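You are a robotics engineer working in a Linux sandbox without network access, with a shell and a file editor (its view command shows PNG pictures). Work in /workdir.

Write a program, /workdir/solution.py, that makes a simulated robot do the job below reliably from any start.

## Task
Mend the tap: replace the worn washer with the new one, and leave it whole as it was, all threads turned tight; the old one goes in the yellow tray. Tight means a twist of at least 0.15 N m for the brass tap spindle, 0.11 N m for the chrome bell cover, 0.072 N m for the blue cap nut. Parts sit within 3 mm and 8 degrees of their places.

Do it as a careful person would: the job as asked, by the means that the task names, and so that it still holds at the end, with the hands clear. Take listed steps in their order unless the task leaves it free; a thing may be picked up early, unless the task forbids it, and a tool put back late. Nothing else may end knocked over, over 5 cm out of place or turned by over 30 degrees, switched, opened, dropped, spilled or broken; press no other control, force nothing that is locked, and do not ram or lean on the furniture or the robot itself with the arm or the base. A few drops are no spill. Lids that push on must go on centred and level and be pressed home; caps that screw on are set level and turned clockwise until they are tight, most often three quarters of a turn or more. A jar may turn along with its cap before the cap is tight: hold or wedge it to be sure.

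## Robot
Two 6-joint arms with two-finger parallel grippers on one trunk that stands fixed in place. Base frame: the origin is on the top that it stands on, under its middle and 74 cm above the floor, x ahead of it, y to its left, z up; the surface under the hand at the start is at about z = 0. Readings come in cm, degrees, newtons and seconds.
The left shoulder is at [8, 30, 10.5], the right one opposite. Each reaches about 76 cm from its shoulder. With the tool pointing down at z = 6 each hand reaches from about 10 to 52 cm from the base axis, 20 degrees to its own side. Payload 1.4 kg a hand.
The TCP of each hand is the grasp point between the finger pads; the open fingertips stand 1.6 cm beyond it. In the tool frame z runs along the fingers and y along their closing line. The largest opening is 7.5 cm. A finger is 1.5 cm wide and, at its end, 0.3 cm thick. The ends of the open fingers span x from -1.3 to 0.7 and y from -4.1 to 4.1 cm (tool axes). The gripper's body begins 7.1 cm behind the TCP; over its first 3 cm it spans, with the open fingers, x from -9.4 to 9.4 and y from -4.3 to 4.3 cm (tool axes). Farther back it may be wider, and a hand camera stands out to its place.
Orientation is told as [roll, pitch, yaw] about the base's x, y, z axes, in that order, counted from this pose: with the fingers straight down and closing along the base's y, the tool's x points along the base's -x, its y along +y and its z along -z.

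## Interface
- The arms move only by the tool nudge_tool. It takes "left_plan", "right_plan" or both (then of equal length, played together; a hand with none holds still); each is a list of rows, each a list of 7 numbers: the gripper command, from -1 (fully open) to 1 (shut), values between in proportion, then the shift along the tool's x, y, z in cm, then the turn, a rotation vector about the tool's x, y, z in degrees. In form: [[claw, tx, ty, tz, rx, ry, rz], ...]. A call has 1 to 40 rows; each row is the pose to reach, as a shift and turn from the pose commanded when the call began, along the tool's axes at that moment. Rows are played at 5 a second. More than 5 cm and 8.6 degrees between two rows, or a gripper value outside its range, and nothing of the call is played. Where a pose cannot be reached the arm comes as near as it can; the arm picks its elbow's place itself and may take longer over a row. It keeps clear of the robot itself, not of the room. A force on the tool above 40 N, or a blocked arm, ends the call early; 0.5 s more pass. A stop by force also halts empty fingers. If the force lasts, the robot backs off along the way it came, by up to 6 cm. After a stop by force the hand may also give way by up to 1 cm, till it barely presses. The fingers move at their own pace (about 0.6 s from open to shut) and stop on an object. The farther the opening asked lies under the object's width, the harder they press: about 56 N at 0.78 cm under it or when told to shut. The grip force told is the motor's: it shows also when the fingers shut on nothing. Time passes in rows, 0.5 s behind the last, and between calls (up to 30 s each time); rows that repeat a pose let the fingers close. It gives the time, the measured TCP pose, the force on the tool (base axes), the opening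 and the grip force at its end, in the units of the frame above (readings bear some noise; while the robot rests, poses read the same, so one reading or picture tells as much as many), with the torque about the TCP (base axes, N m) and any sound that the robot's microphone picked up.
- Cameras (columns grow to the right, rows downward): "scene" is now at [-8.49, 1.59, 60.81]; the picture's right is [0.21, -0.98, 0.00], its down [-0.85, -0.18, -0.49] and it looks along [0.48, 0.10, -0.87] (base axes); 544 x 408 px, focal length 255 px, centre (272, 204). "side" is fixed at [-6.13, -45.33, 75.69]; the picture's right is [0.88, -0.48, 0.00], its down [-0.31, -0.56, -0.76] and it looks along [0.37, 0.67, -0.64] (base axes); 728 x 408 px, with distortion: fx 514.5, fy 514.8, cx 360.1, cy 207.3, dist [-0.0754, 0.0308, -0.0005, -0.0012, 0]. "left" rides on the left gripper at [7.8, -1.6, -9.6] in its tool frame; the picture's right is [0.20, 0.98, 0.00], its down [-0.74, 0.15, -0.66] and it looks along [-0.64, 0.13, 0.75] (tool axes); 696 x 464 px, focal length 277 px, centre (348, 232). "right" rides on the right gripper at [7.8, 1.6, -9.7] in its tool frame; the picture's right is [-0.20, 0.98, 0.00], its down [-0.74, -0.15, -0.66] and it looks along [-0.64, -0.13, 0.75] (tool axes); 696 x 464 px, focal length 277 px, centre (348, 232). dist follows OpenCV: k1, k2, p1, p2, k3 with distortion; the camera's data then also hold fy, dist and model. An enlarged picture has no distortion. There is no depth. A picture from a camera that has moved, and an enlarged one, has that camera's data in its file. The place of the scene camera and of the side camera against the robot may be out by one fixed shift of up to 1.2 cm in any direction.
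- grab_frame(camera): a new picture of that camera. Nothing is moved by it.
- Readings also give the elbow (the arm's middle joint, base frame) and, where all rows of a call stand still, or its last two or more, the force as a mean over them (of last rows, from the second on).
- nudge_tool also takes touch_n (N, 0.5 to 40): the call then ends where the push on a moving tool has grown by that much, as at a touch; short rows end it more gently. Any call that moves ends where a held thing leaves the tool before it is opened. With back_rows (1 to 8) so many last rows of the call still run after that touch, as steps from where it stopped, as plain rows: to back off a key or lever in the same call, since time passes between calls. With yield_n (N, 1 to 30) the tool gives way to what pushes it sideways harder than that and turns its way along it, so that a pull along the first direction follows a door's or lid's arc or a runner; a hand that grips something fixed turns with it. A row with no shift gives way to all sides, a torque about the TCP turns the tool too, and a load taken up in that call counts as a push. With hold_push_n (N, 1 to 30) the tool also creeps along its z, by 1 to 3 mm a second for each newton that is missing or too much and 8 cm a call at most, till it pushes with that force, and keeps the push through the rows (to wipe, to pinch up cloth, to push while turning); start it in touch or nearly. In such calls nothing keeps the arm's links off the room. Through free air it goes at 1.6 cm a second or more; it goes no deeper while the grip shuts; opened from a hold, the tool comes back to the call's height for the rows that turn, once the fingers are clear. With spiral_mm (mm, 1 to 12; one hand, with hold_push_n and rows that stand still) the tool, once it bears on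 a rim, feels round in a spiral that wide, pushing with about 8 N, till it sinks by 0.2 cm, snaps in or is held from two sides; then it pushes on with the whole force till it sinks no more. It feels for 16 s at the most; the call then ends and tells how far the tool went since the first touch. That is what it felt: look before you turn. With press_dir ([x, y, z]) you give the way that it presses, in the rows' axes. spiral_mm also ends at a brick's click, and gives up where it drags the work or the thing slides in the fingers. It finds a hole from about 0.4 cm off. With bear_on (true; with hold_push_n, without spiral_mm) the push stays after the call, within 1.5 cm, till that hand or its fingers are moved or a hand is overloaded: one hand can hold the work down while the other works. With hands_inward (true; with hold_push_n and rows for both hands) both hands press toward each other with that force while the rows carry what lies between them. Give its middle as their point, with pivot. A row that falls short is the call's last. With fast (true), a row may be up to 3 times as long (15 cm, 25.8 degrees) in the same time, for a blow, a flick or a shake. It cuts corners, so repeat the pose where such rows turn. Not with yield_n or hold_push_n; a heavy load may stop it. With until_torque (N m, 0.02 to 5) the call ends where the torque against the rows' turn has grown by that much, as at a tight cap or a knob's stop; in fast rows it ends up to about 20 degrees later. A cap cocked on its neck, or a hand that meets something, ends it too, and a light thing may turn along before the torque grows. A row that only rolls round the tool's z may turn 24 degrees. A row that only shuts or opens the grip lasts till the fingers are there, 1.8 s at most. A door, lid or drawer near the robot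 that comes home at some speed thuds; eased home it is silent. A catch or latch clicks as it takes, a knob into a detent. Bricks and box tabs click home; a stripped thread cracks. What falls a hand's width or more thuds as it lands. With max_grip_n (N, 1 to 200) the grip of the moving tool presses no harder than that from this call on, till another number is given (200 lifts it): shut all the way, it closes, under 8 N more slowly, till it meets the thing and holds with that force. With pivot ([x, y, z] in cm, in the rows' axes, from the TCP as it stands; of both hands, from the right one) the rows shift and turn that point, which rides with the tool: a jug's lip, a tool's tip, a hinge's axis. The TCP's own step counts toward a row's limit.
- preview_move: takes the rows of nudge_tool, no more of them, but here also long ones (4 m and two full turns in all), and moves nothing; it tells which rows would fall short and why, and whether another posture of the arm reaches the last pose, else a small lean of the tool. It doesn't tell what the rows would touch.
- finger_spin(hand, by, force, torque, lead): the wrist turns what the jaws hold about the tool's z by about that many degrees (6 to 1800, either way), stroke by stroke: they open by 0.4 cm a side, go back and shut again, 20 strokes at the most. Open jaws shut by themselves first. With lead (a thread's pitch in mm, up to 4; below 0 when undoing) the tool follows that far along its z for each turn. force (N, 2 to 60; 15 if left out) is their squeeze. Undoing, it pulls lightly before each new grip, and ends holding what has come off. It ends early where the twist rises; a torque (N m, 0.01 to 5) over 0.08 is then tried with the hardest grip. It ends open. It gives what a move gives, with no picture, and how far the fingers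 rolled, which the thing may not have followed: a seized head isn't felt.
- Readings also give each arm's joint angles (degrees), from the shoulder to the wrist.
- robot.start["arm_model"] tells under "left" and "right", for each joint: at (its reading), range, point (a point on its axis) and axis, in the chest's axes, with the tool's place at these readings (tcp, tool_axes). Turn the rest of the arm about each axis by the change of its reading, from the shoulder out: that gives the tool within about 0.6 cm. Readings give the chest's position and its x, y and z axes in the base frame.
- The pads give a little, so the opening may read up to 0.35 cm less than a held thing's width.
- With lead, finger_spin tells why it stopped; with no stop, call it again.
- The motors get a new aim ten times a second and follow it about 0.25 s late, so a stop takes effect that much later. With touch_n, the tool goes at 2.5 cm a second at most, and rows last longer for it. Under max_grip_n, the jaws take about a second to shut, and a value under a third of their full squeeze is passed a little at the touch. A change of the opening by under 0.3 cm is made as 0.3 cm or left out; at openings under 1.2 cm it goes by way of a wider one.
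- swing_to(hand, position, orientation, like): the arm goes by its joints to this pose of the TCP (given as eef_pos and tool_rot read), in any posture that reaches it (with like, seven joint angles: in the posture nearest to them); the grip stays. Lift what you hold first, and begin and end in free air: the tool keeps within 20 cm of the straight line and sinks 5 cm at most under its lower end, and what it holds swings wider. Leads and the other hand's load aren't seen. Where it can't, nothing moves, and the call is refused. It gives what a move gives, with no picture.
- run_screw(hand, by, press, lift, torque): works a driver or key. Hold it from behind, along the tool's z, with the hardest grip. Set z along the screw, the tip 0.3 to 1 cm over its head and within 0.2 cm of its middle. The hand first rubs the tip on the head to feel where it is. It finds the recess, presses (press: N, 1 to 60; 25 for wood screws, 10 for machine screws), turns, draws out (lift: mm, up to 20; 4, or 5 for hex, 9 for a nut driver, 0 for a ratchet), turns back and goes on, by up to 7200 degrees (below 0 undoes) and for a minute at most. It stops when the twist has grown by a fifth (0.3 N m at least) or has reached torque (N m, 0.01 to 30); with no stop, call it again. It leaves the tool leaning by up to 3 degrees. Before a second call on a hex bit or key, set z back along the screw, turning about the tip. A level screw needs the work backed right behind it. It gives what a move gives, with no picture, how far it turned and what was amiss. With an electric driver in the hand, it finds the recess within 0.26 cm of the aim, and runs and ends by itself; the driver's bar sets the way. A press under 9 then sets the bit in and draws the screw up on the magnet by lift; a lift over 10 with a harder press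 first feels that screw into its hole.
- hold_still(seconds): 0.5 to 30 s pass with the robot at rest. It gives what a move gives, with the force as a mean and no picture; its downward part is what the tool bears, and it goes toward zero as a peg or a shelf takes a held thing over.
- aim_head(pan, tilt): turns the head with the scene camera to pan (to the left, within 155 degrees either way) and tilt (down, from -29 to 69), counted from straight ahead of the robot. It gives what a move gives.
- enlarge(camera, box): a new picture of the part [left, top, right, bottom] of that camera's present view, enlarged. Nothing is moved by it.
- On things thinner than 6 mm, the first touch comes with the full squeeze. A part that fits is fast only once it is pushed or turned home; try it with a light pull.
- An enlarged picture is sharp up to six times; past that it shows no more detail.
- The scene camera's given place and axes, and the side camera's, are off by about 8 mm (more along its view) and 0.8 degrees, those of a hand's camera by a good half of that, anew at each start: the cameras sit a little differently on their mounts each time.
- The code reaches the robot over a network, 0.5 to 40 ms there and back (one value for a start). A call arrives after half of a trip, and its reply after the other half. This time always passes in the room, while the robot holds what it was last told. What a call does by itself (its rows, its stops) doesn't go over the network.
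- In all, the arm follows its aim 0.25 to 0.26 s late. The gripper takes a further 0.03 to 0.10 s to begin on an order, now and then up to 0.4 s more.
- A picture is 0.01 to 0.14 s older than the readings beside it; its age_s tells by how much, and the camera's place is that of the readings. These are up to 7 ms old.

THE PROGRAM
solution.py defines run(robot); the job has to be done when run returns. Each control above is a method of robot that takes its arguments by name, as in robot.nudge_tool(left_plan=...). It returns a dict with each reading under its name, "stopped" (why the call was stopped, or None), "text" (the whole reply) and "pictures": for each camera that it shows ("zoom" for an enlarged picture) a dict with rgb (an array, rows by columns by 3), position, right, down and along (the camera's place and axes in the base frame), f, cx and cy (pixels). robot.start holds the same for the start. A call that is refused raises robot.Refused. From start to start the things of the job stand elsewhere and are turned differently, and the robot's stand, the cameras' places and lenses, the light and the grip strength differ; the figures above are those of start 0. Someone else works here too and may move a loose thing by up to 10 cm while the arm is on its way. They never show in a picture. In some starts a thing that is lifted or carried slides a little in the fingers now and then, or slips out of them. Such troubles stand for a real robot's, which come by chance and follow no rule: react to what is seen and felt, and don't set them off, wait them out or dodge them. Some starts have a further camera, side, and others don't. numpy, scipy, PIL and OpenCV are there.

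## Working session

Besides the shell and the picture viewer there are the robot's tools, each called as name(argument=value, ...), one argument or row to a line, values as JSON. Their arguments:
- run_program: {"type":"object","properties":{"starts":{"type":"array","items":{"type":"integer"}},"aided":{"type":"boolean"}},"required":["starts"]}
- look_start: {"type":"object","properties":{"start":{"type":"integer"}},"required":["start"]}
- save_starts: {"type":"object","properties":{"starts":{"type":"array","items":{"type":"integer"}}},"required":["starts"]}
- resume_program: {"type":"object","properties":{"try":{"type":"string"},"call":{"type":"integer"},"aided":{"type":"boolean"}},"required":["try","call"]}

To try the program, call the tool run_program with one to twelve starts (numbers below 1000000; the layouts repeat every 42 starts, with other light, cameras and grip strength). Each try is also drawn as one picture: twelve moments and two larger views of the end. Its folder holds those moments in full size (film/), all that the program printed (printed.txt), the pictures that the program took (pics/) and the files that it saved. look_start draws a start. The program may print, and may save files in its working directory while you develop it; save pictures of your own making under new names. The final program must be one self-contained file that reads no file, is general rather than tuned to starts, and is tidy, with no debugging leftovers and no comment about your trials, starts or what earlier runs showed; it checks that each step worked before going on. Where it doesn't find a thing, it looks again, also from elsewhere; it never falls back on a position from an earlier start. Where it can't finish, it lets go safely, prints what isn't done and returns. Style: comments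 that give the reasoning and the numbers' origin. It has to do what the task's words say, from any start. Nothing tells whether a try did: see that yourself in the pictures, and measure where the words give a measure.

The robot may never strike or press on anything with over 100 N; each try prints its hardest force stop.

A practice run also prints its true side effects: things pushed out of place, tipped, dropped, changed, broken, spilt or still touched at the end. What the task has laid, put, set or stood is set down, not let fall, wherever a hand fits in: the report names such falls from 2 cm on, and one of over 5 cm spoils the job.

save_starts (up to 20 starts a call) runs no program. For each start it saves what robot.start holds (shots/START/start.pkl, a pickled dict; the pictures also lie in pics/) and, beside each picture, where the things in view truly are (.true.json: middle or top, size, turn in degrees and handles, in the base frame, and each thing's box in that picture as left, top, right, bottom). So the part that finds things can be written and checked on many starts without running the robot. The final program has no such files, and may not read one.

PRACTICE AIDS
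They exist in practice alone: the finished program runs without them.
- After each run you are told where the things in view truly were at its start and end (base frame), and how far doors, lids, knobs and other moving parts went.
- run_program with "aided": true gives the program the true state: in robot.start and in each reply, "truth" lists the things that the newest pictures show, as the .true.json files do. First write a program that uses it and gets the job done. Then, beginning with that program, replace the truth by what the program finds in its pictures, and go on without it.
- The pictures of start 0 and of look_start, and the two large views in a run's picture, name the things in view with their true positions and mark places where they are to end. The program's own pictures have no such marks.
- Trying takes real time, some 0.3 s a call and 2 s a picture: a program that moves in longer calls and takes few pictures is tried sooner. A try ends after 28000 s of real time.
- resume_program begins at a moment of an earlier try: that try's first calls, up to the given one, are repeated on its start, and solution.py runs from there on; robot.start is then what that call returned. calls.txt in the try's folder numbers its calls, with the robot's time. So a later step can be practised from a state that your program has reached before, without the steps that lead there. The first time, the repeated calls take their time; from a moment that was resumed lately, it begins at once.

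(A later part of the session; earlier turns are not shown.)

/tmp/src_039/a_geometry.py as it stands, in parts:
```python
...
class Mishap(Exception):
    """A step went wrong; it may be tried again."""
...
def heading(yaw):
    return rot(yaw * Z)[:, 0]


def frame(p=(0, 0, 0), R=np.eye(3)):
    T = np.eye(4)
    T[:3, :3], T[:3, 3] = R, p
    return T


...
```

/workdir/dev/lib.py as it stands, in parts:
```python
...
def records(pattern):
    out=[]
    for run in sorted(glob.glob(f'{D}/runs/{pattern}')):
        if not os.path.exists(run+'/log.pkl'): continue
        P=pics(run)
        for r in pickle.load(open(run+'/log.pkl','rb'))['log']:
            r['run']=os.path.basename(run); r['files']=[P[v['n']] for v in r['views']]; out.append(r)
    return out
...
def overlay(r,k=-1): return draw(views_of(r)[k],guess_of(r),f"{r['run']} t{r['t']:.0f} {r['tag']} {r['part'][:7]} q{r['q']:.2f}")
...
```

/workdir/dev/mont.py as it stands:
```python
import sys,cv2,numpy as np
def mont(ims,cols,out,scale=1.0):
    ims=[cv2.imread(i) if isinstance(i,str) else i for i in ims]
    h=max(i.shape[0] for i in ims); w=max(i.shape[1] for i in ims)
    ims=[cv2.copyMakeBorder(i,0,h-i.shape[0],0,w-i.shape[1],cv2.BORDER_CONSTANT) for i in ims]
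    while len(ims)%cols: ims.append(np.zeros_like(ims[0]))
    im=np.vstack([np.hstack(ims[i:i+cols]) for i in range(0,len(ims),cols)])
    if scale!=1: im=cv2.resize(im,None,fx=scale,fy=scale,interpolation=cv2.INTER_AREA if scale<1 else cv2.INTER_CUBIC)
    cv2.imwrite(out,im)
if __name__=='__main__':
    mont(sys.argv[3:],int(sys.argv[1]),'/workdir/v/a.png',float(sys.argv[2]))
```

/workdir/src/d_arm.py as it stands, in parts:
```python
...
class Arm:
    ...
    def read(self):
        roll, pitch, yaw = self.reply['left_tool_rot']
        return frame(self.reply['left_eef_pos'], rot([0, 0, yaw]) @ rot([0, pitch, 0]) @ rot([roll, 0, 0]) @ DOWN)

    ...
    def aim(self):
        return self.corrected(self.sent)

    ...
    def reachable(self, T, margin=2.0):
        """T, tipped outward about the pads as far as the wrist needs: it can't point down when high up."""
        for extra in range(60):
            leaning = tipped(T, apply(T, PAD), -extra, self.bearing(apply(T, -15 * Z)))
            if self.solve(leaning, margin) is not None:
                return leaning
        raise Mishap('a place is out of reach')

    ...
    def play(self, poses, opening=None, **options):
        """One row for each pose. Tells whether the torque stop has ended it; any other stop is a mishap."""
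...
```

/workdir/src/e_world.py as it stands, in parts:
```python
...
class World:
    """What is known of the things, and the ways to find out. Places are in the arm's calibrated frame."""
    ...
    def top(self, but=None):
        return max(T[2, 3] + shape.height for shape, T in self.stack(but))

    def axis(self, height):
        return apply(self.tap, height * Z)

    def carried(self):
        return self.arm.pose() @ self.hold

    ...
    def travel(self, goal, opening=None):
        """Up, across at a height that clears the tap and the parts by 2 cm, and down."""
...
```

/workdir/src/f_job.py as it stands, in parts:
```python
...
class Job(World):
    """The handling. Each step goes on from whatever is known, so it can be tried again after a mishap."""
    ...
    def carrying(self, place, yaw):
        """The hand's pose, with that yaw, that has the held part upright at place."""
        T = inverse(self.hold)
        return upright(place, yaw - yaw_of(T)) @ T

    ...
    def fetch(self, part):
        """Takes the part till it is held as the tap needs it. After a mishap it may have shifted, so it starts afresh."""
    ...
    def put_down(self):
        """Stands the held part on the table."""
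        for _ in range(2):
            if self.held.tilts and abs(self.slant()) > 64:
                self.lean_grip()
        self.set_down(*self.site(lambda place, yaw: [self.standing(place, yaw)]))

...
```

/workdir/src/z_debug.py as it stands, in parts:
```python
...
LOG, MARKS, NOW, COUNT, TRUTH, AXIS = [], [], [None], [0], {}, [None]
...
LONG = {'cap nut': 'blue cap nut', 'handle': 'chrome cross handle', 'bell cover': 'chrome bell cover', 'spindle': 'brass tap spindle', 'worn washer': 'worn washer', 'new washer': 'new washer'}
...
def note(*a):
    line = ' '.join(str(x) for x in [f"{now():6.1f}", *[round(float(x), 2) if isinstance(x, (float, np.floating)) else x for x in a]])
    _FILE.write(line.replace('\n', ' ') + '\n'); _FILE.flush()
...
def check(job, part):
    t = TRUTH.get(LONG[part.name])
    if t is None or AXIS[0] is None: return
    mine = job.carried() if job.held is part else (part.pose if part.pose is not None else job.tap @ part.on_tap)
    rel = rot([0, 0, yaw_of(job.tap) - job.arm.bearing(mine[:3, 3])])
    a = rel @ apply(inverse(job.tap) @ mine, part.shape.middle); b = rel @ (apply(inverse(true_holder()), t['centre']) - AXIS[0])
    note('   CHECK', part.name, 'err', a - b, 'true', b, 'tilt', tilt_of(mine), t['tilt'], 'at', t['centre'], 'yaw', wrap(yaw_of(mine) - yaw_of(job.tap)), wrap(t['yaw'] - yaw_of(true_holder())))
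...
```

```bash
cd /workdir
cat > dev/x4.py <<'E'

# stress: every part is dropped several times round the tap
import random
ROUNDS = 2
DONE = set()
def stress(self, part, k):
    self.fetch(part)
    if (part.name, k) not in DONE:
        DONE.add((part.name, k))
        arm = self.arm
        rnd = random.Random(int(abs(arm.read()[0, 3]) * 1000))
        bearing = arm.bearing(self.axis(0))
        place = self.axis(self.top() + 2.0) + rnd.uniform(0.5, 10) * heading(bearing + 180 + rnd.uniform(-110, 110))
        self.travel(self.carrying(place, bearing))
        drift = frame(rnd.uniform(0, 1.5) * heading(rnd.uniform(0, 360)))
        arm.play([arm.reachable(T) for T in (drift @ arm.aim(), drift @ drift @ arm.aim())], part.width + 1.5)
        note('DROPPED', part.name, self.carried()[:3, 3])
        raise Mishap('injected drop')
    self.put_down()
_steps0 = Job.steps
def steps(self):
    out = []
    for name, step, arguments in _steps0(self):
        if name == 'fit the new washer':
            out += [(f'stress new washer {k}', lambda p, k: stress(self, p, k), (self.new, k)) for k in range(ROUNDS)]
            break
        out.append((name, step, arguments))
        if name.startswith('take off'):
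            out += [(f'stress {arguments[0].name} {k}', lambda p, k: stress(self, p, k), (arguments[0], k)) for k in range(ROUNDS)]
    return out
Job.steps = steps
_find = World.find
def find(self, part):
    try: _find(self, part)
    finally:
        t = TRUTH.get(LONG[part.name]); note('   TRUE', part.name, t and (t['centre'], t['tilt'], t['yaw']))
    check(self, part)
World.find = find
E
cat dev/build.py; python3 dev/build.py dev/x4.py
```

```text
"""build.py final | [extra.py] [RUN MARK]"""
import sys,glob,pickle,re,os
D=os.path.dirname(os.path.abspath(__file__))+'/..'
def source(final=False):
    files=sorted(glob.glob(D+'/src/[a-y]_*.py'))
    s='\n\n\n'.join(open(f).read().strip('\n') for f in files)+'\n'
    if final: return ''.join(l for l in s.splitlines(True) if not l.rstrip().endswith('#D'))
    return s
if __name__=='__main__':
    a=sys.argv[1:]
    if a==['final']: out=source(True)
    else:
        out=source()+open(D+'/src/z_debug.py').read()
        if a and a[0].endswith('.py'): out+=open(a.pop(0)).read()
        if a:
            run=glob.glob(f'{D}/runs/{a[0]}')[0]
            m=pickle.load(open(run+'/log.pkl','rb'))['marks'][int(a[1])]
            out+='SAVED=pickle.loads('+repr(pickle.dumps(m))+')\n'
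            calls=[l.split() for l in open(run+'/calls.txt') if l[0].isdigit()]
            print(m['name'],m['t'],'resume at',[c for c in calls if abs(float(c[1])-m['t'])<0.06 and c[3]=='nudge_tool'])
    compile(out,'solution.py','exec'); open(D+'/solution.py','w').write(out); print(len(out.splitlines()),'lines')
1866 lines
```

run_program(
  starts=[79,80,81,82,83,84,86,88],
  aided=true,
)

```text
start 79: the program ran to its end; ended at 222 s after 143 calls; force stops 0; side effects: none; picture: runs/042_start79/film.png
truly, at the start (base frame, cm): tap in its holder middle [40.3, 11.3, 3.6], turned -31.0 degrees; new washer middle [31.3, 37.6, 2.2], turned -88.0 degrees; chrome cross handle middle [40.4, 11.4, 12.7], turned -31.0 degrees; chrome bell cover middle [40.4, 11.4, 8.6], turned -31.0 degrees; blue cap nut middle [40.4, 11.4, 14.2], turned -31.0 degrees; canilla scrap top [38.5, -8.7, 0.4], turned -66.0 degrees; grey parts tray middle [38.1, 42.8, 0.9], turned -88.0 degrees; yellow tray middle [38.5, -8.7, 0.9], turned -66.0 degrees; tap leaflet middle [63.5, 14.5, 13.3], turned -90.0 degrees
truly, at the end (base frame, cm): tap in its holder middle [40.3, 11.3, 3.6], turned -31.0 degrees; new washer middle [31.3, 37.6, 2.2], turned -88.0 degrees; chrome cross handle middle [40.4, 11.4, 12.7], turned -31.0 degrees; brass tap spindle middle [40.4, 11.4, 10.2], turned -31.0 degrees; chrome bell cover middle [40.4, 11.4, 8.6], turned -31.0 degrees; blue cap nut middle [-2.7, 18.5, 1.0], turned -156.0 degrees; canilla scrap top [38.5, -8.7, 0.4], turned -66.0 degrees; grey parts tray middle [38.1, 42.8, 0.9], turned -88.0 degrees; yellow tray middle [38.5, -8.7, 0.9], turned -66.0 degrees; tap leaflet middle [63.5, 14.5, 13.3], turned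 -90.0 degrees
Trying again: injected drop.
Giving up: the cap nut is nowhere to be seen. Not done: stress cap nut 0; stress cap nut 1; take off the handle; stress handle 0; stress handle 1; take off the bell cover; stress bell cover 0; stress bell cover 1; take off the spindle; stress spindle 0; stress spindle 1; put the worn washer in the yellow tray; stress new washer 0; stress new washer 1.

start 80: the program ran to its end; ended at 264 s after 152 calls; force stops 2, the hardest at 41 N; side effects: none; picture: runs/042_start80/film.png
truly, at the start (base frame, cm): tap in its holder middle [33.8, 7.6, 3.6], turned -66.0 degrees; new washer middle [25.7, 32.0, 2.2], turned -94.0 degrees; chrome cross handle middle [33.9, 7.7, 12.7], turned -66.0 degrees; brass tap spindle middle [33.9, 7.7, 10.2], turned -66.0 degrees; chrome bell cover middle [33.9, 7.7, 8.6], turned -66.0 degrees; blue cap nut middle [33.9, 7.7, 14.2], turned -66.0 degrees; canilla scrap top [38.9, -17.8, 0.4], turned -90.0 degrees; grey parts tray middle [33.1, 36.5, 0.9], turned -94.0 degrees; yellow tray middle [38.9, -17.8, 0.9], turned -90.0 degrees; tap leaflet middle [58.5, 9.5, 13.3], turned -90.0 degrees
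truly, at the end (base frame, cm): tap in its holder middle [33.8, 7.6, 3.6], turned -66.0 degrees; new washer middle [25.7, 32.0, 2.2], turned -94.0 degrees; chrome cross handle middle [33.9, 7.7, 12.7], turned -73.0 degrees; brass tap spindle middle [33.9, 7.7, 10.2], turned -66.0 degrees; chrome bell cover middle [33.9, 7.7, 8.6], turned -66.0 degrees; blue cap nut middle [40.9, 12.2, 0.9], turned -105.0 degrees; canilla scrap top [38.9, -17.8, 0.4], turned -90.0 degrees; grey parts tray middle [33.1, 36.5, 0.9], turned -94.0 degrees; yellow tray middle [38.9, -17.8, 0.9], turned -90.0 degrees; tap leaflet middle [58.5, 9.5, 13.3], turned -90.0 degrees
Trying again: the cap nut is not where it was.
Trying again: injected drop.
Trying again: the hand did not get to its place.
Trying again: stopped in row 10 (left hand): the force on the tool passed its limit at 40 N (the readings are from after the stop); the commanded pose is now the measured one.
Trying again: stopped in row 7 (left hand): the force on the tool passed its limit at 41 N (the readings are from after the stop); the commanded pose is now the measured one.
Trying again: the hand did not get to its place.
Trying again: the hand did not get to its place.
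Trying again: the hand did not get to its place.
Giving up: the hand did not get to its place. Not done: stress cap nut 0; stress cap nut 1; take off the handle; stress handle 0; stress handle 1; take off the bell cover; stress bell cover 0; stress bell cover 1; take off the spindle; stress spindle 0; stress spindle 1; put the worn washer in the yellow tray; stress new washer 0; stress new washer 1.

start 81: the program ran to its end; ended at 379 s after 201 calls; force stops 0; side effects: none; picture: runs/042_start81/film.png
truly, at the start (base frame, cm): tap in its holder middle [32.8, 7.2, 3.6], turned -114.0 degrees; new washer middle [45.3, 29.9, 2.2], turned -126.0 degrees; chrome cross handle middle [33.0, 7.2, 12.7], turned -114.0 degrees; brass tap spindle middle [33.0, 7.2, 10.2], turned -114.0 degrees; chrome bell cover middle [33.0, 7.2, 8.6], turned -114.0 degrees; blue cap nut middle [33.0, 7.2, 14.2], turned -114.0 degrees; canilla scrap top [19.3, -6.1, 0.4], turned -123.0 degrees; grey parts tray middle [53.9, 29.8, 0.9], turned -126.0 degrees; tap leaflet middle [55.1, -6.3, 13.3], turned -135.0 degrees; yellow tray middle [19.3, -6.1, 0.9], turned -123.0 degrees
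truly, at the end (base frame, cm): tap in its holder middle [32.8, 7.3, 3.6], turned -114.0 degrees; new washer middle [45.3, 29.9, 2.2], turned -126.0 degrees; chrome cross handle middle [33.0, 7.2, 12.7], turned -114.0 degrees; brass tap spindle middle [33.0, 7.2, 10.2], turned -113.0 degrees; chrome bell cover middle [33.0, 7.2, 8.6], turned -114.0 degrees; blue cap nut middle [28.4, 0.5, 0.9], turned -56.0 degrees; canilla scrap top [20.6, -5.7, 0.4], turned -119.0 degrees; grey parts tray middle [53.9, 29.8, 0.9], turned -126.0 degrees; yellow tray middle [20.6, -5.7, 0.9], turned -119.0 degrees; tap leaflet middle [55.1, -6.3, 13.3], turned -135.0 degrees
Trying again: injected drop.
Trying again: the fingers missed the cap nut.
Trying again: the fingers missed the cap nut.
Trying again: the fingers missed the cap nut.
Trying again: the cap nut is not where it was.
Trying again: the cap nut is not where it was.
Trying again: the fingers missed the cap nut.
Trying again: the hand did not get to its place.
Giving up: the hand did not get to its place. Not done: stress cap nut 0; stress cap nut 1; take off the handle; stress handle 0; stress handle 1; take off the bell cover; stress bell cover 0; stress bell cover 1; take off the spindle; stress spindle 0; stress spindle 1; put the worn washer in the yellow tray; stress new washer 0; stress new washer 1.

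start 82: the program ran to its end; ended at 428 s after 257 calls; force stops 0; side effects: none; picture: runs/042_start82/film.png
truly, at the start (base frame, cm): tap in its holder middle [23.8, 7.4, 3.6], turned -48.0 degrees; new washer middle [25.0, 37.6, 2.2], turned -81.0 degrees; chrome cross handle middle [23.9, 7.5, 12.7], turned -48.0 degrees; chrome bell cover middle [23.9, 7.5, 8.6], turned -48.0 degrees; blue cap nut middle [23.9, 7.5, 14.2], turned -48.0 degrees; canilla scrap top [37.8, -10.5, 0.4], turned -96.0 degrees; grey parts tray middle [31.1, 43.7, 0.9], turned -81.0 degrees; yellow tray middle [37.8, -10.5, 0.9], turned -96.0 degrees; tap leaflet middle [57.8, 13.9, 13.3], turned -90.0 degrees
truly, at the end (base frame, cm): tap in its holder middle [23.8, 7.4, 3.6], turned -48.0 degrees; new washer middle [25.0, 37.6, 2.2], turned -81.0 degrees; chrome cross handle middle [23.9, 7.5, 12.7], turned -48.0 degrees; chrome bell cover middle [23.9, 7.5, 8.6], turned -48.0 degrees; blue cap nut middle [16.5, 45.6, 1.0], turned 145.0 degrees; canilla scrap top [37.8, -10.5, 0.4], turned -96.0 degrees; grey parts tray middle [31.1, 43.7, 0.9], turned -81.0 degrees; yellow tray middle [37.8, -10.5, 0.9], turned -96.0 degrees; tap leaflet middle [57.8, 13.9, 13.3], turned -90.0 degrees
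Trying again: injected drop.
Trying again: stopped in row 29 (left hand): the held thing left the tool; the commanded pose is now the measured one.
Trying again: injected drop.
Giving up: the cap nut is nowhere to be seen. Not done: stress cap nut 1; take off the handle; stress handle 0; stress handle 1; take off the bell cover; stress bell cover 0; stress bell cover 1; take off the spindle; stress spindle 0; stress spindle 1; put the worn washer in the yellow tray; stress new washer 0; stress new washer 1.

start 83: the program ran to its end; ended at 689 s after 436 calls; force stops 1, the hardest at 40 N; side effects: none; picture: runs/042_start83/film.png
truly, at the start (base frame, cm): tap in its holder middle [33.8, 16.5, 3.6], turned -42.0 degrees; new washer middle [31.5, 40.6, 2.2], turned -89.0 degrees; chrome cross handle middle [33.9, 16.6, 12.7], turned -42.0 degrees; chrome bell cover middle [33.9, 16.6, 8.6], turned -42.0 degrees; blue cap nut middle [33.9, 16.6, 14.2], turned -42.0 degrees; canilla scrap top [35.4, -11.3, 0.4], turned -78.0 degrees; grey parts tray middle [38.4, 45.7, 0.9], turned -89.0 degrees; yellow tray middle [35.4, -11.3, 0.9], turned -78.0 degrees; tap leaflet middle [63.5, 19.5, 13.3], turned -90.0 degrees
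truly, at the end (base frame, cm): tap in its holder middle [33.8, 16.5, 3.6], turned -42.0 degrees; new washer middle [31.5, 40.6, 2.2], turned -89.0 degrees; chrome cross handle middle [29.5, 24.1, 1.4], turned -90.0 degrees; brass tap spindle middle [33.9, 16.6, 10.2], turned -42.0 degrees; chrome bell cover middle [33.9, 16.6, 8.6], turned -42.0 degrees; blue cap nut middle [16.8, 7.0, 0.9], turned 118.0 degrees; canilla scrap top [35.4, -11.3, 0.4], turned -78.0 degrees; grey parts tray middle [38.4, 45.7, 0.9], turned -89.0 degrees; yellow tray middle [35.4, -11.3, 0.9], turned -78.0 degrees; tap leaflet middle [63.5, 19.5, 13.3], turned -90.0 degrees
Trying again: injected drop.
Trying again: injected drop.
Trying again: injected drop.
Trying again: the hand did not get to its place.
Trying again: the hand did not get to its place.
Trying again: the hand did not get to its place.
Trying again: stopped in row 2 (left hand): the arm was blocked (hand on something outside); the commanded pose is now the measured one.
Trying again: the hand did not get to its place.
Trying again: stopped in row 7 (left hand): the force on the tool passed its limit at 40 N (the readings are from after the stop); the commanded pose is now the measured one.
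Trying again: the hand did not get to its place.
Giving up: the hand did not get to its place. Not done: stress handle 0; stress handle 1; take off the bell cover; stress bell cover 0; stress bell cover 1; take off the spindle; stress spindle 0; stress spindle 1; put the worn washer in the yellow tray; stress new washer 0; stress new washer 1.

start 84: the program ran to its end; ended at 257 s after 138 calls; force stops 3, the hardest at 45 N; side effects: none; picture: runs/042_start84/film.png
truly, at the start (base frame, cm): tap in its holder middle [33.4, 23.3, 3.6], turned -120.0 degrees; chrome cross handle middle [33.5, 23.2, 12.7], turned -120.0 degrees; brass tap spindle middle [33.5, 23.2, 10.2], turned -120.0 degrees; chrome bell cover middle [33.5, 23.2, 8.6], turned -120.0 degrees; blue cap nut middle [33.5, 23.2, 14.2], turned -120.0 degrees; canilla scrap top [30.4, -5.0, 0.4], turned -107.0 degrees; tap leaflet middle [58.0, 18.8, 13.3], turned -91.0 degrees; grey parts tray middle [33.1, 45.4, 0.9], turned -91.0 degrees; yellow tray middle [30.4, -5.0, 0.9], turned -107.0 degrees
truly, at the end (base frame, cm): tap in its holder middle [33.4, 23.3, 3.6], turned -120.0 degrees; new washer middle [26.0, 40.5, 2.2], turned -91.0 degrees; chrome cross handle middle [33.5, 23.2, 12.7], turned -31.0 degrees; brass tap spindle middle [33.5, 23.2, 10.2], turned -34.0 degrees; chrome bell cover middle [33.5, 23.2, 8.6], turned -120.0 degrees; blue cap nut middle [34.3, 20.1, 2.3], turned 9.0 degrees; canilla scrap top [30.4, -5.0, 0.4], turned -107.0 degrees; grey parts tray middle [33.1, 45.4, 0.9], turned -91.0 degrees; tap leaflet middle [58.0, 18.8, 13.3], turned -91.0 degrees; yellow tray middle [30.4, -5.0, 0.9], turned -107.0 degrees
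Trying again: injected drop.
Trying again: stopped in row 7 (left hand): the force on the tool passed its limit at 43 N (the readings are from after the stop); the commanded pose is now the measured one.
Trying again: the hand did not get to its place.
Trying again: stopped in row 34 (left hand): the force on the tool passed its limit at 45 N (the readings are from after the stop); the commanded pose is now the measured one.
Trying again: stopped in row 9 (left hand): the force on the tool passed its limit at 43 N (the readings are from after the stop); the commanded pose is now the measured one.
Trying again: the hand did not get to its place.
Trying again: the hand did not get to its place.
Trying again: the hand did not get to its place.
Giving up: the hand did not get to its place. Not done: stress cap nut 0; stress cap nut 1; take off the handle; stress handle 0; stress handle 1; take off the bell cover; stress bell cover 0; stress bell cover 1; take off the spindle; stress spindle 0; stress spindle 1; put the worn washer in the yellow tray; stress new washer 0; stress new washer 1.

start 86: the program ran to its end; ended at 1213 s after 665 calls; force stops 0; side effects: none; picture: runs/042_start86/film.png
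truly, at the start (base frame, cm): tap in its holder middle [31.1, 11.5, 3.6], turned -95.0 degrees; new washer middle [31.2, 37.5, 2.2], turned -67.0 degrees; chrome cross handle middle [31.2, 11.5, 12.7], turned -95.0 degrees; chrome bell cover middle [31.2, 11.5, 8.6], turned -95.0 degrees; blue cap nut middle [31.2, 11.5, 14.2], turned -95.0 degrees; canilla scrap top [39.3, -14.3, 0.4], turned -65.0 degrees; yellow tray middle [39.3, -14.3, 0.9], turned -65.0 degrees; grey parts tray middle [35.7, 44.9, 0.9], turned -67.0 degrees; tap leaflet middle [63.5, 14.5, 13.3], turned -90.0 degrees
truly, at the end (base frame, cm): 
Trying again: injected drop.
Trying again: injected drop.
Trying again: the cap nut does not sit well in the fingers.
Trying again: injected drop.
Trying again: the fingers missed the handle.
Trying again: injected drop.
Trying again: injected drop.
Giving up: the bell cover is out of reach. Not done: stress bell cover 0; stress bell cover 1; take off the spindle; stress spindle 0; stress spindle 1; put the worn washer in the yellow tray; stress new washer 0; stress new washer 1.

start 88: the program ran to its end; ended at 1796 s after 1101 calls; force stops 0; side effects: none; picture: runs/042_start88/film.png
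truly, at the start (base frame, cm): tap in its holder middle [36.2, 3.8, 3.6], turned -130.0 degrees; new washer middle [26.4, 30.1, 2.2], turned -78.0 degrees; chrome cross handle middle [36.3, 3.7, 12.7], turned -130.0 degrees; chrome bell cover middle [36.3, 3.7, 8.6], turned -130.0 degrees; blue cap nut middle [36.3, 3.7, 14.2], turned -130.0 degrees; canilla scrap top [30.8, -16.0, 0.4], turned -54.0 degrees; grey parts tray middle [32.2, 36.5, 0.9], turned -78.0 degrees; yellow tray middle [30.8, -16.0, 0.9], turned -54.0 degrees; tap leaflet middle [58.5, 9.5, 13.3], turned -90.0 degrees
truly, at the end (base frame, cm): 
Trying again: injected drop.
Trying again: injected drop.
Trying again: injected drop.
Trying again: the hand did not get to its place.
Trying again: injected drop.
Trying again: the fingers missed the handle.
Trying again: injected drop.
Trying again: injected drop.
Trying again: injected drop.
Trying again: the spindle is not where it was.
Trying again: injected drop.
Trying again: injected drop.
Trying again: injected drop.
The tap is mended.
```

```bash
cd /workdir; for s in 80 81 83 84 86; do echo "== $s"; grep -E "DROPPED|TRUE|approach|loose|mishap|closed|tilt |STOP|GAVE" runs/042_start$s/out.txt | grep -v "torque" | tail -32 | sed 's/np.float64//' | cut -c1-130; done
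```

```text
== 80
 169.6    CHECK cap nut err [-0.04 -0.15 -0.28] true [-10.51   9.32   0.9 ] tilt 0.01 0 at [28.1, 20.5, 0.9] yaw 62.31 61.0
 169.6 approach ((1.5), 3.6) 24
 175.3 loose cap nut q 0.0 [0. 0. 0. 0. 0. 0.]
 175.3 loose cap nut q 0.0 [0. 0. 0. 0. 0. 0.]
 175.3 MARK 3 mishap the cap nut is not where it was
 183.5    TRUE cap nut ([23.0, 21.5, 0.9], 0, -4.0)
 183.5    CHECK cap nut err [ 0.01 -0.09 -0.29] true [-16.04   7.2    0.9 ] tilt 0.01 0 at [23.0, 21.5, 0.9] yaw 65.63 62.0
 183.5 approach ((1.5), 3.6) 20
 190.8 loose cap nut q 0.92 [-0.   -0.    0.01 -0.01  0.07 -0.  ]
 190.8 tilt 0.03 -155.65
 190.8 approach ((1.5), 3.6) 20
 200.3 closed cap nut 1.88
 201.4    CHECK cap nut err [-0.3  -0.08 -0.17] true [-16.15   7.11   3.4 ] tilt 0.52 0 at [22.9, 21.5, 3.4] yaw 61.69 62.0
 207.5 DROPPED cap nut [40.52 12.05 16.04]
 207.5 MARK 4 mishap injected drop
 216.9    TRUE cap nut ([40.9, 12.2, 0.9], 0, -105.0)
 216.9    CHECK cap nut err [-0.99  0.06 -0.08] true [4.23 7.17 0.9 ] tilt 89.87 0 at [40.9, 12.2, 0.9] yaw -127.11 -39.0
 216.9 approach ((-0.3823110652612384), 6.0) 18
 226.2 MARK 5 mishap the hand did not get to its place
 229.7 approach ((-0.415462412432472), 6.0) 18
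 229.7 STOP stopped in row 10 (left hand): the force on the tool passed its limit at 40 N (the readings are from after the stop); 
 232.9 MARK 6 mishap stopped in row 10 (left hand): the force on the tool passed its limit at 40 N (the readings are from after th
 235.8 approach ((-0.43548174109654164), 6.0) 18
 235.8 STOP stopped in row 7 (left hand): the force on the tool passed its limit at 41 N (the readings are from after the stop); t
 238.7 MARK 7 mishap stopped in row 7 (left hand): the force on the tool passed its limit at 41 N (the readings are from after the
 241.6 approach ((-1.3823110652612385), 6.0) 18
 245.1 MARK 8 mishap the hand did not get to its place
 248.6 approach ((-1.3823110652612385), 6.0) 18
 251.2 MARK 9 mishap the hand did not get to its place
 254.8 approach ((-1.3823110652612385), 6.0) 18
 257.6 MARK 10 mishap the hand did not get to its place
 257.6 GAVE UP the hand did not get to its place
== 81
 273.4 loose cap nut q 0.74 [-0.01 -0.01 -0.02 -0.01  0.01 -0.  ]
 273.4 tilt 0.04 -179.56
 273.4 approach ((0.33279297696267374), 3.6) 22
 282.6 loose cap nut q 0.6 [ 0.    0.02 -0.04  0.01  0.01  0.  ]
 282.6 tilt 0.01 -150.05
 282.6 approach ((0.8090167237020818), 3.6) 20
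 292.9 loose cap nut q 0.41 [ 0.04 -0.01  0.02  0.04  0.07  0.  ]
 292.9 loose cap nut q 0.4 [ 0.08  0.07  0.06 -0.03  0.09 -0.  ]
 292.9 MARK 7 mishap the cap nut is not where it was
 306.7    TRUE cap nut ([27.4, -0.9, 0.9], 0, -49.0)
 306.7    CHECK cap nut err [-0.12 -0.22  0.28] true [ 3.64 -9.15  0.9 ] tilt 0.01 0 at [27.4, -0.9, 0.9] yaw 114.49 65.0
 306.7 approach ((0.33927666937473144), 3.6) 20
 313.5 loose cap nut q 0.42 [-0.04 -0.02 -0.02 -0.02  0.02 -0.  ]
 313.5 loose cap nut q 0.42 [-0.01 -0.01 -0.01 -0.02  0.05  0.  ]
 313.5 MARK 8 mishap the cap nut is not where it was
 325.5    TRUE cap nut ([27.4, -0.9, 0.9], 0, -49.0)
 325.5    CHECK cap nut err [-0.13 -0.27  0.48] true [ 3.83 -9.07  0.9 ] tilt 90.15 0 at [27.4, -0.9, 0.9] yaw 109.83 65.0
 325.5 approach ((0.19999999999999996), 6.0) 28
 336.2 loose cap nut q 0.61 [ 0.02  0.03  0.05 -0.   -0.73 -0.2 ]
 336.2 tilt 0.04 61.73
 336.2 approach ((0.07662613146693653), 3.6) 22
 344.1 loose cap nut q 0.63 [ 0.01  0.    0.01  0.   -0.    0.  ]
 344.1 tilt 0.02 160.72
 344.1 approach ((0.24946141588104065), 3.6) 22
 351.9 closed cap nut 0.0
 351.9 MARK 9 mishap the fingers missed the cap nut
 355.2 approach ((-0.2393022977378093), 3.6) 22
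 361.2 loose cap nut q 0.68 [ 0. -0.  0.  0.  0.  0.]
 361.2 tilt 0.03 128.29
 361.2 approach ((0.06694617770167777), 3.6) 22
 369.8 MARK 10 mishap the hand did not get to its place
 369.8 GAVE UP the hand did not get to its place
== 83
 584.7    CHECK handle err [-0.01 -0.35  0.16] true [13.1  -5.59  2.7 ] tilt 0.46 0 at [40.9, 4.2, 2.7] yaw -40.96 -40.0
 589.3 DROPPED handle [29.67 23.28 15.83]
 589.3 MARK 8 mishap injected drop
 614.8    TRUE handle ([29.6, 24.1, 1.4], 30, -90.0)
 614.8    CHECK handle err [ 0.03  0.01 -0.04] true [-6.12  6.1   1.4 ] tilt 23.12 30 at [29.6, 24.1, 1.4] yaw 135.31 -48.0
 614.8 approach ((0.0492166884725892), 5.0) 21
 622.0 loose handle q 0.89 [ 0.   -0.    0.01 -0.01  0.21  0.01]
 622.0 approach ((0.06890967090341217), 5.0) 21
 627.4 MARK 9 mishap the hand did not get to its place
 630.6 approach ((0.0620931774864446), 5.0) 21
 633.8 loose handle q 0.88 [ 0.   -0.    0.   -0.03  0.21  0.01]
 633.8 approach ((0.13543112152580375), 5.0) 21
 637.7 MARK 10 mishap the hand did not get to its place
 640.9 approach ((-1.2645688784741962), 5.0) 21
 643.8 loose handle q 0.89 [ 0.    0.    0.   -0.06 -0.01  0.04]
 643.8 approach ((-1.2676507922726974), 5.0) 21
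 647.8 MARK 11 mishap the hand did not get to its place
 651.0 approach ((-1.6676507922726975), 5.0) 21
 653.7 loose handle q 0.87 [-0.   -0.   -0.    0.   -0.01  0.  ]
 653.7 approach ((-1.6914181637822439), 5.0) 21
 657.7 STOP stopped in row 2 (left hand): the arm was blocked (hand on something outside); the commanded pose is now the measured 
 659.2 MARK 12 mishap stopped in row 2 (left hand): the arm was blocked (hand on something outside); the commanded pose is now the
 662.3 approach ((-2.091418163782244), 5.0) 21
 665.3 loose handle q 0.9 [ 0.    0.    0.   -0.01  0.04 -0.  ]
 665.3 approach ((-2.104947566827253), 5.0) 21
 670.7 MARK 13 mishap the hand did not get to its place
 673.9 approach ((-2.104947566827253), 5.0) 21
 673.9 STOP stopped in row 7 (left hand): the force on the tool passed its limit at 40 N (the readings are from after the stop); t
 676.6 MARK 14 mishap stopped in row 7 (left hand): the force on the tool passed its limit at 40 N (the readings are from after th
 679.4 approach ((-2.104947566827253), 5.0) 21
 682.2 MARK 15 mishap the hand did not get to its place
 682.2 GAVE UP the hand did not get to its place
== 84
  34.1 closed cap nut 2.0
 165.9 loose cap nut q 0.88 [-0.   -0.    0.    0.01  0.02  0.  ]
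 165.9 tilt 0.06 174.84
 165.9    CHECK cap nut err [ 0.15 -0.25  0.04] true [  4.16 -13.74   0.9 ] tilt 0.06 0 at [27.2, 10.3, 0.9] yaw 131.47 22.0
 165.9 approach ((1.5), 3.6) 23
 171.7 loose cap nut q 0.9 [-0.    0.01  0.01  0.03  0.01  0.  ]
 171.7 tilt 0.07 178.97
 171.7 approach ((1.5), 3.6) 23
 181.1 closed cap nut 1.97
 182.2    CHECK cap nut err [ 0.28 -0.15 -0.13] true [  4.16 -13.7    3.6 ] tilt 0.56 0 at [27.3, 10.3, 3.6] yaw 131.33 22.0
 186.4 DROPPED cap nut [32.51 23.48 15.91]
 186.4 MARK 3 mishap injected drop
 190.8    TRUE cap nut ([34.3, 20.1, 2.3], 180, 9.0)
 190.8    CHECK cap nut err [-0.09 -0.12  0.12] true [ 1.76 -2.67  2.3 ] tilt 89.58 180 at [34.3, 20.1, 2.3] yaw -46.31 129.0
 190.8 approach ((0.07573228212183412), 3.6) 21
 190.8 STOP stopped in row 7 (left hand): the force on the tool passed its limit at 43 N (the readings are from after the stop); t
 195.4 MARK 4 mishap stopped in row 7 (left hand): the force on the tool passed its limit at 43 N (the readings are from after the
 197.9 approach ((0.05418173901489722), 3.6) 21
 206.2 MARK 5 mishap the hand did not get to its place
 209.1 approach ((0.05177011796583119), 3.6) 21
 209.1 STOP stopped in row 34 (left hand): the force on the tool passed its limit at 45 N (the readings are from after the stop); 
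 217.2 MARK 6 mishap stopped in row 34 (left hand): the force on the tool passed its limit at 45 N (the readings are from after th
 219.6 approach ((0.05068546078981011), 3.6) 21
 219.6 STOP stopped in row 9 (left hand): the force on the tool passed its limit at 43 N (the readings are from after the stop); t
 222.8 MARK 7 mishap stopped in row 9 (left hand): the force on the tool passed its limit at 43 N (the readings are from after the
 225.2 approach ((0.0434138941839647), 3.6) 21
 234.2 MARK 8 mishap the hand did not get to its place
 237.1 approach ((0.03313125875656362), 3.6) 21
 245.4 MARK 9 mishap the hand did not get to its place
 248.3 approach ((0.0245463146661934), 3.6) 21
 251.4 MARK 10 mishap the hand did not get to its place
 251.4 GAVE UP the hand did not get to its place
== 86
 819.0    CHECK handle err [-0.02 -0.07  0.33] true [11.68 -9.62  2.7 ] tilt 0.24 1 at [30.3, -3.6, 2.7] yaw 176.79 86.0
 831.2 loose handle q 0.75 [-0.   -0.   -0.01  0.03  0.08 -0.  ]
 831.2    CHECK handle err [-0.07 -0.26  0.36] true [  5.51 -13.4    0.6 ] tilt 0.32 0 at [22.0, 0.3, 0.6] yaw 168.7 78.0
 831.2 approach ((1.5), 5.0) 21
 836.4 loose handle q 0.79 [-0.   -0.   -0.01  0.02  0.02 -0.01]
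 836.4 approach ((1.5), 5.0) 21
 845.1 closed handle 2.51
 846.2    CHECK handle err [ 0.04 -0.14  0.37] true [  5.46 -13.5    3.  ] tilt 0.14 1 at [21.9, 0.3, 3.0] yaw 169.03 79.0
 850.7 DROPPED handle [30.56 20.11 15.76]
 850.7 MARK 12 mishap injected drop
 855.1    TRUE handle ([33.0, 23.2, 0.6], 180, -65.0)
 855.1    CHECK handle err [-0.07  0.01  0.1 ] true [-1.06 11.79  0.6 ] tilt 0.0 180 at [33.0, 23.2, 0.6] yaw 127.36 30.0
 855.1 approach ((1.5), 5.0) 25
 869.7 loose handle q 0.85 [-0.01 -0.06  0.04  0.08 -0.07  4.53]
 869.7 approach ((1.5), 5.0) 25
 877.5 closed handle 2.48
 878.6    CHECK handle err [-0.26  0.08  0.11] true [-1.12 11.87  3.  ] tilt 0.2 180 at [32.9, 23.3, 3.0] yaw 120.96 31.0
 891.3 loose handle q 0.81 [-0.    0.   -0.    0.01  0.09  0.  ]
 891.3    CHECK handle err [-0.21 -0.07  0.32] true [13.88 -4.49  0.6 ] tilt 0.3 179 at [38.0, -1.4, 0.6] yaw 95.95 6.0
 905.6 closed bell cover 4.32
 984.0 loose bell cover q 0.76 [ 0.01 -0.01 -0.02  0.07  0.11 -0.  ]
 984.0    CHECK bell cover err [  8.01 -12.12  -6.08] true [0.  0.  8.6] tilt 0.53 0 at [31.2, 11.5, 8.6] yaw 37.66 0.0
 984.0 approach ((1.5), 6.0) 18
 988.3 loose bell cover q 0.75 [ 0.01 -0.01 -0.02  0.02  0.01 -0.  ]
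 988.3 approach ((1.5), 6.0) 18
 997.2 closed bell cover 4.26
 998.3    CHECK bell cover err [  7.94 -12.05  -3.66] true [0.  0.  8.6] tilt 0.44 0 at [31.2, 11.5, 8.6] yaw 37.64 0.0
1002.2 DROPPED bell cover [29.48  9.7  15.75]
1002.2 MARK 15 mishap injected drop
1191.7    TRUE bell cover ([31.2, 11.5, 8.6], 0, -95.0)
1191.7    CHECK bell cover err [  7.09 -25.39  -6.35] true [0.  0.  8.6] tilt 89.8 0 at [31.2, 11.5, 8.6] yaw 162.82 0.0
1191.7 GAVE UP the bell cover is out of reach
```

```bash
cd /workdir; for f in runs/0{26,27,28,29,3*,4*}_*/out.txt; do awk -v f=$f '/MARK/ && !/mishap/ {step=$0} /closed|off |site/ {last=$0} /left the tool|has slipped|came off/ && /mishap/ {print f, "|", substr(step,1,50), "|", substr(last,1,50), "|", substr($0,1,60); want=1} /TRUE|CHECK/ && want {print "       ", substr($0,1,150); want=0}' $f; done 2>/dev/null | sed 's/runs.//; s/.out.txt//' | cut -c1-200; grep -l "left the tool" runs/035*/printed.txt
```

```text
029_start11 |  647.6 MARK 9 fit the handle  |  657.3 closed handle 2.43 |  659.5 MARK 10 mishap stopped in row 3 (left hand): the held
         673.6    CHECK handle err [-0.38 -0.07  0.09] true [ -2.02 -13.45   3.3 ] tilt 0.31 0 yaw 50.29 -40.0
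029_start17 |  544.5 MARK 8 fit the bell cover  |  554.4 closed bell cover 4.28 |  557.6 MARK 9 mishap stopped in row 5 (left hand): the held 
030_start3 |  302.2 MARK 5 take off the spindle  |  313.4 closed spindle 2.37 |  397.7 MARK 6 mishap stopped in row 7 (left hand): the held 
030_start3 |  302.2 MARK 5 take off the spindle  |  411.5 closed spindle 2.35 |  413.9 MARK 7 mishap stopped in row 5 (left hand): the held 
030_start3 |  302.2 MARK 5 take off the spindle  |  427.3 closed spindle 2.35 |  429.3 MARK 8 mishap stopped in row 5 (left hand): the held 
030_start3 |  302.2 MARK 5 take off the spindle  |  443.1 closed spindle 2.35 |  445.5 MARK 9 mishap stopped in row 5 (left hand): the held 
         466.3    CHECK spindle err [-0.01 -0.07 -0.03] true [-0.92 -0.01 13.3 ] tilt 2.53 3 at [23.9, 9.5, 13.3] yaw 84.92 19.0
033_start3 |  309.6 MARK 5 take off the spindle  |  439.2 closed spindle 1.01 |  440.3 MARK 7 mishap stopped in row 4 (left hand): the held 
         443.4    TRUE spindle ([24.6, 8.9, 10.2], 0, -104.0)
034_start2 |  796.3 MARK 14 fit the cap nut  |  840.2 closed cap nut 1.96 |  964.0 MARK 16 mishap stopped in row 4 (left hand): the held
         973.0    TRUE cap nut ([26.9, 7.4, 2.4], 90, 18.0)
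036_start59 |  195.4 MARK 3 take off the bell cover  |  273.2 off bell cover 6.74 |  274.7 MARK 4 mishap stopped in row 5 (left hand): the held 
         312.0    CHECK bell cover err [-0.08  0.21 -0.37] true [20.1   2.38  2.4 ] tilt 0.12 0 at [43.6, 11.5, 2.4] yaw 66.85 -177.0
036_start61 |  690.0 MARK 9 fit the handle  |  701.4 closed handle 2.49 |  705.9 MARK 10 mishap stopped in row 7 (left hand): the held
         730.4    CHECK handle err [-0.09 -0.25  0.21] true [  7.65 -14.31   3.1 ] tilt 0.34 0 at [21.0, -4.0, 3.1] yaw 70.78 -19.0
037_start65 |  182.2 MARK 2 take off the handle  |  197.1 site handle [32.36 -0.98  0.  ] 0 0 |  203.5 MARK 3 mishap stopped in row 2 (left hand): the held 
         240.4    CHECK handle err [ 0.22 -0.14 -0.03] true [ -3.34 -13.73   0.6 ] tilt 0.24 0 at [25.7, 5.5, 0.6] yaw 9.09 -81.0
038_start55 |  315.8 MARK 5 take off the spindle  |  411.9 site spindle [18.59 11.39  0.  ] 0 0 |  416.2 MARK 6 mishap stopped in row 13 (left hand): the held
         419.3    TRUE spindle ([19.2, 10.8, 3.8], 0, -126.0)
038_start73 |  391.4 MARK 6 take off the spindle  |  543.7 closed spindle 1.04 |  544.9 MARK 8 mishap stopped in row 4 (left hand): the held 
         547.9    TRUE spindle ([27.2, 8.2, 0.9], 100, 50.0)
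038_start75 |  366.1 MARK 6 take off the spindle  |  461.2 off spindle 7.08 |  462.6 MARK 7 mishap stopped in row 3 (left hand): the held 
         500.1    CHECK spindle err [0.01 0.06 0.  ] true [16.37  0.89  3.8 ] tilt 0.26 0 at [38.7, 8.7, 3.8] yaw 42.21 162.0
038_start78 |  995.3 MARK 16 fit the cap nut  | 1469.4 site cap nut [33.28 32.33  0.  ] 0 0 | 1474.8 MARK 19 mishap stopped in row 22 (left hand): the hel
        1478.3    TRUE cap nut ([34.9, 31.7, 0.9], 180, -114.0)
042_start82 |  163.9 MARK 2 stress cap nut 0  |  249.2 site cap nut [ 10.54 -15.04   0.  ] 118 0 |  257.4 MARK 4 mishap stopped in row 29 (left hand): the held
         259.9    TRUE cap nut ([22.6, -2.2, 1.0], 90, -33.0)
```

```bash
cd /workdir; grep -E "DROPPED|TRUE|approach|loose|mishap|closed|tilt |STOP|GAVE" runs/042_start81/out.txt | grep -v "torque" | sed 's/np.float64//' | cut -c1-130 | sed -n 12,40p; awk '$1>1000' runs/042_start86/out.txt | cut -c1-150 | head -20; python3 - <<'E'
import sys; sys.path.insert(0,'/workdir/dev')
from lib import *
ims=[overlay(r) for r in records('042_start81') if r['tag']=='loose' and r['t']>200][::3][:6]
ims+=[overlay(r) for r in records('042_start86') if r['t']>1000 and r['tag'] in('on tap','find')][:3]
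mont(ims,3,D+'/v/a.png',0.7)
E
```

```text
 179.6 closed cap nut 2.0
 180.8    CHECK cap nut err [-0.1   0.01  0.04] true [ 2.69 14.06  3.5 ] tilt 0.83 1 at [39.6, 19.9, 3.5] yaw 130.19 59.0
 184.8 DROPPED cap nut [30.1   9.09 15.85]
 184.8 MARK 3 mishap injected drop
 189.1    TRUE cap nut ([26.6, -1.6, 0.9], 0, -72.0)
 189.1    CHECK cap nut err [ 0.02 -0.06 -0.14] true [  4.03 -10.11   0.9 ] tilt 0.02 0 at [26.6, -1.6, 0.9] yaw 114.5 42.0
 189.1 approach ((1.5), 3.6) 21
 194.5 loose cap nut q 0.67 [-0.    0.01 -0.03 -0.01  0.03 -0.  ]
 194.5 tilt 0.03 -161.97
 194.5 approach ((1.5), 3.6) 21
 202.2 loose cap nut q 0.7 [-0.    0.   -0.02  0.01 -0.   -0.  ]
 202.2 tilt 0.01 -154.42
 202.2 approach ((1.4756516968139908), 3.6) 19
 208.9 loose cap nut q 0.83 [ 0.04 -0.03 -0.05  0.01  0.02 -0.  ]
 208.9 tilt 0.04 71.53
 208.9 approach ((1.5), 3.6) 19
 216.6 closed cap nut 0.0
 216.6 MARK 4 mishap the fingers missed the cap nut
 219.9 approach ((1.1), 3.6) 19
 223.3 loose cap nut q 0.77 [-0.    0.    0.    0.01  0.04 -0.  ]
 223.3 tilt 0.03 153.08
 223.3 approach ((1.1), 3.6) 19
 231.2 closed cap nut 0.0
 231.2 MARK 5 mishap the fingers missed the cap nut
 234.5 approach ((0.6646837228200402), 3.6) 19
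 239.6 loose cap nut q 0.6 [-0.   -0.03  0.08 -0.01  0.01 -0.  ]
 239.6 tilt 0.02 137.77
 239.6 approach ((0.7), 3.6) 22
 246.4 loose cap nut q 0.69 [-0.01 -0.02 -0.06  0.01  0.02  0.  ]
1002.2 DROPPED bell cover [29.48  9.7  15.75]
1002.2 MARK 15 mishap injected drop
1006.4 tap  q 0.68 [-0.02  0.    0.01 -0.2  -0.14 -0.01]
1006.4 on tap bell cover q 0.34 [ 0.06 -0.03  0.02 -2.91 -5.24 -0.  ]
1006.4 suspects bell cover scene [(array([37.08, -1.7 ]), 21.8), (array([38.68, 26.9 ]), 20.4), (array([6.28, 6.5 ]), 10.5), (array([23.88,  5.9 ]), 1
1006.4 find bell cover q 0.28 [-0.19 -0.01  0.    0.   -0.05  1.53]
1006.4 find bell cover q 0.35 [-0.04  0.3   0.   -0.   -0.31 -2.78]
1006.4 find bell cover q 0.46 [-0.57  0.29  0.01 -0.   -0.24 -2.52]
1006.4 find bell cover q 0.52 [ 0.66 -0.43  0.04 -0.    7.24  7.79]
1006.4 find bell cover q 0.51 [-1.02  0.3  -0.01 -0.   -0.21 -4.63]
1006.4 find bell cover q 0.15 [ 0.09  0.12 -0.    0.    0.02  2.68]
1006.4 find bell cover q 0.32 [-0.26  0.11 -0.01 -0.   -0.07 -0.5 ]
1006.4 suspects bell cover left [(array([36.28, -0.7 ]), 18.8), (array([37.88,  4.7 ]), 10.2), (array([34.48, 20.7 ]), 9.3), (array([52.68,  2.3 ]), 7
1006.4 find bell cover q 0.24 [-1.42  0.37  0.05 -0.   -0.29 -1.82]
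1006.4 find bell cover q 0.25 [-1.68  0.36  0.06  0.   -1.24  0.23]
1006.4 find bell cover q 0.23 [ 0.22 -0.08  0.    0.   -0.05  1.94]
1006.4 find bell cover q 0.32 [-1.02  0.97 -0.05  0.   -9.25 -5.53]
1006.4 find bell cover q 0.28 [ 0.28 -0.17 -0.01 -0.    0.29 -0.02]
1006.4 find bell cover q 0.19 [-0.85 -0.6  -0.07 -0.   -0.21 -0.36]
1006.4 find bell cover q 0.27 [ 1.53 -0.2   0.11  0.    0.11  0.28]
```

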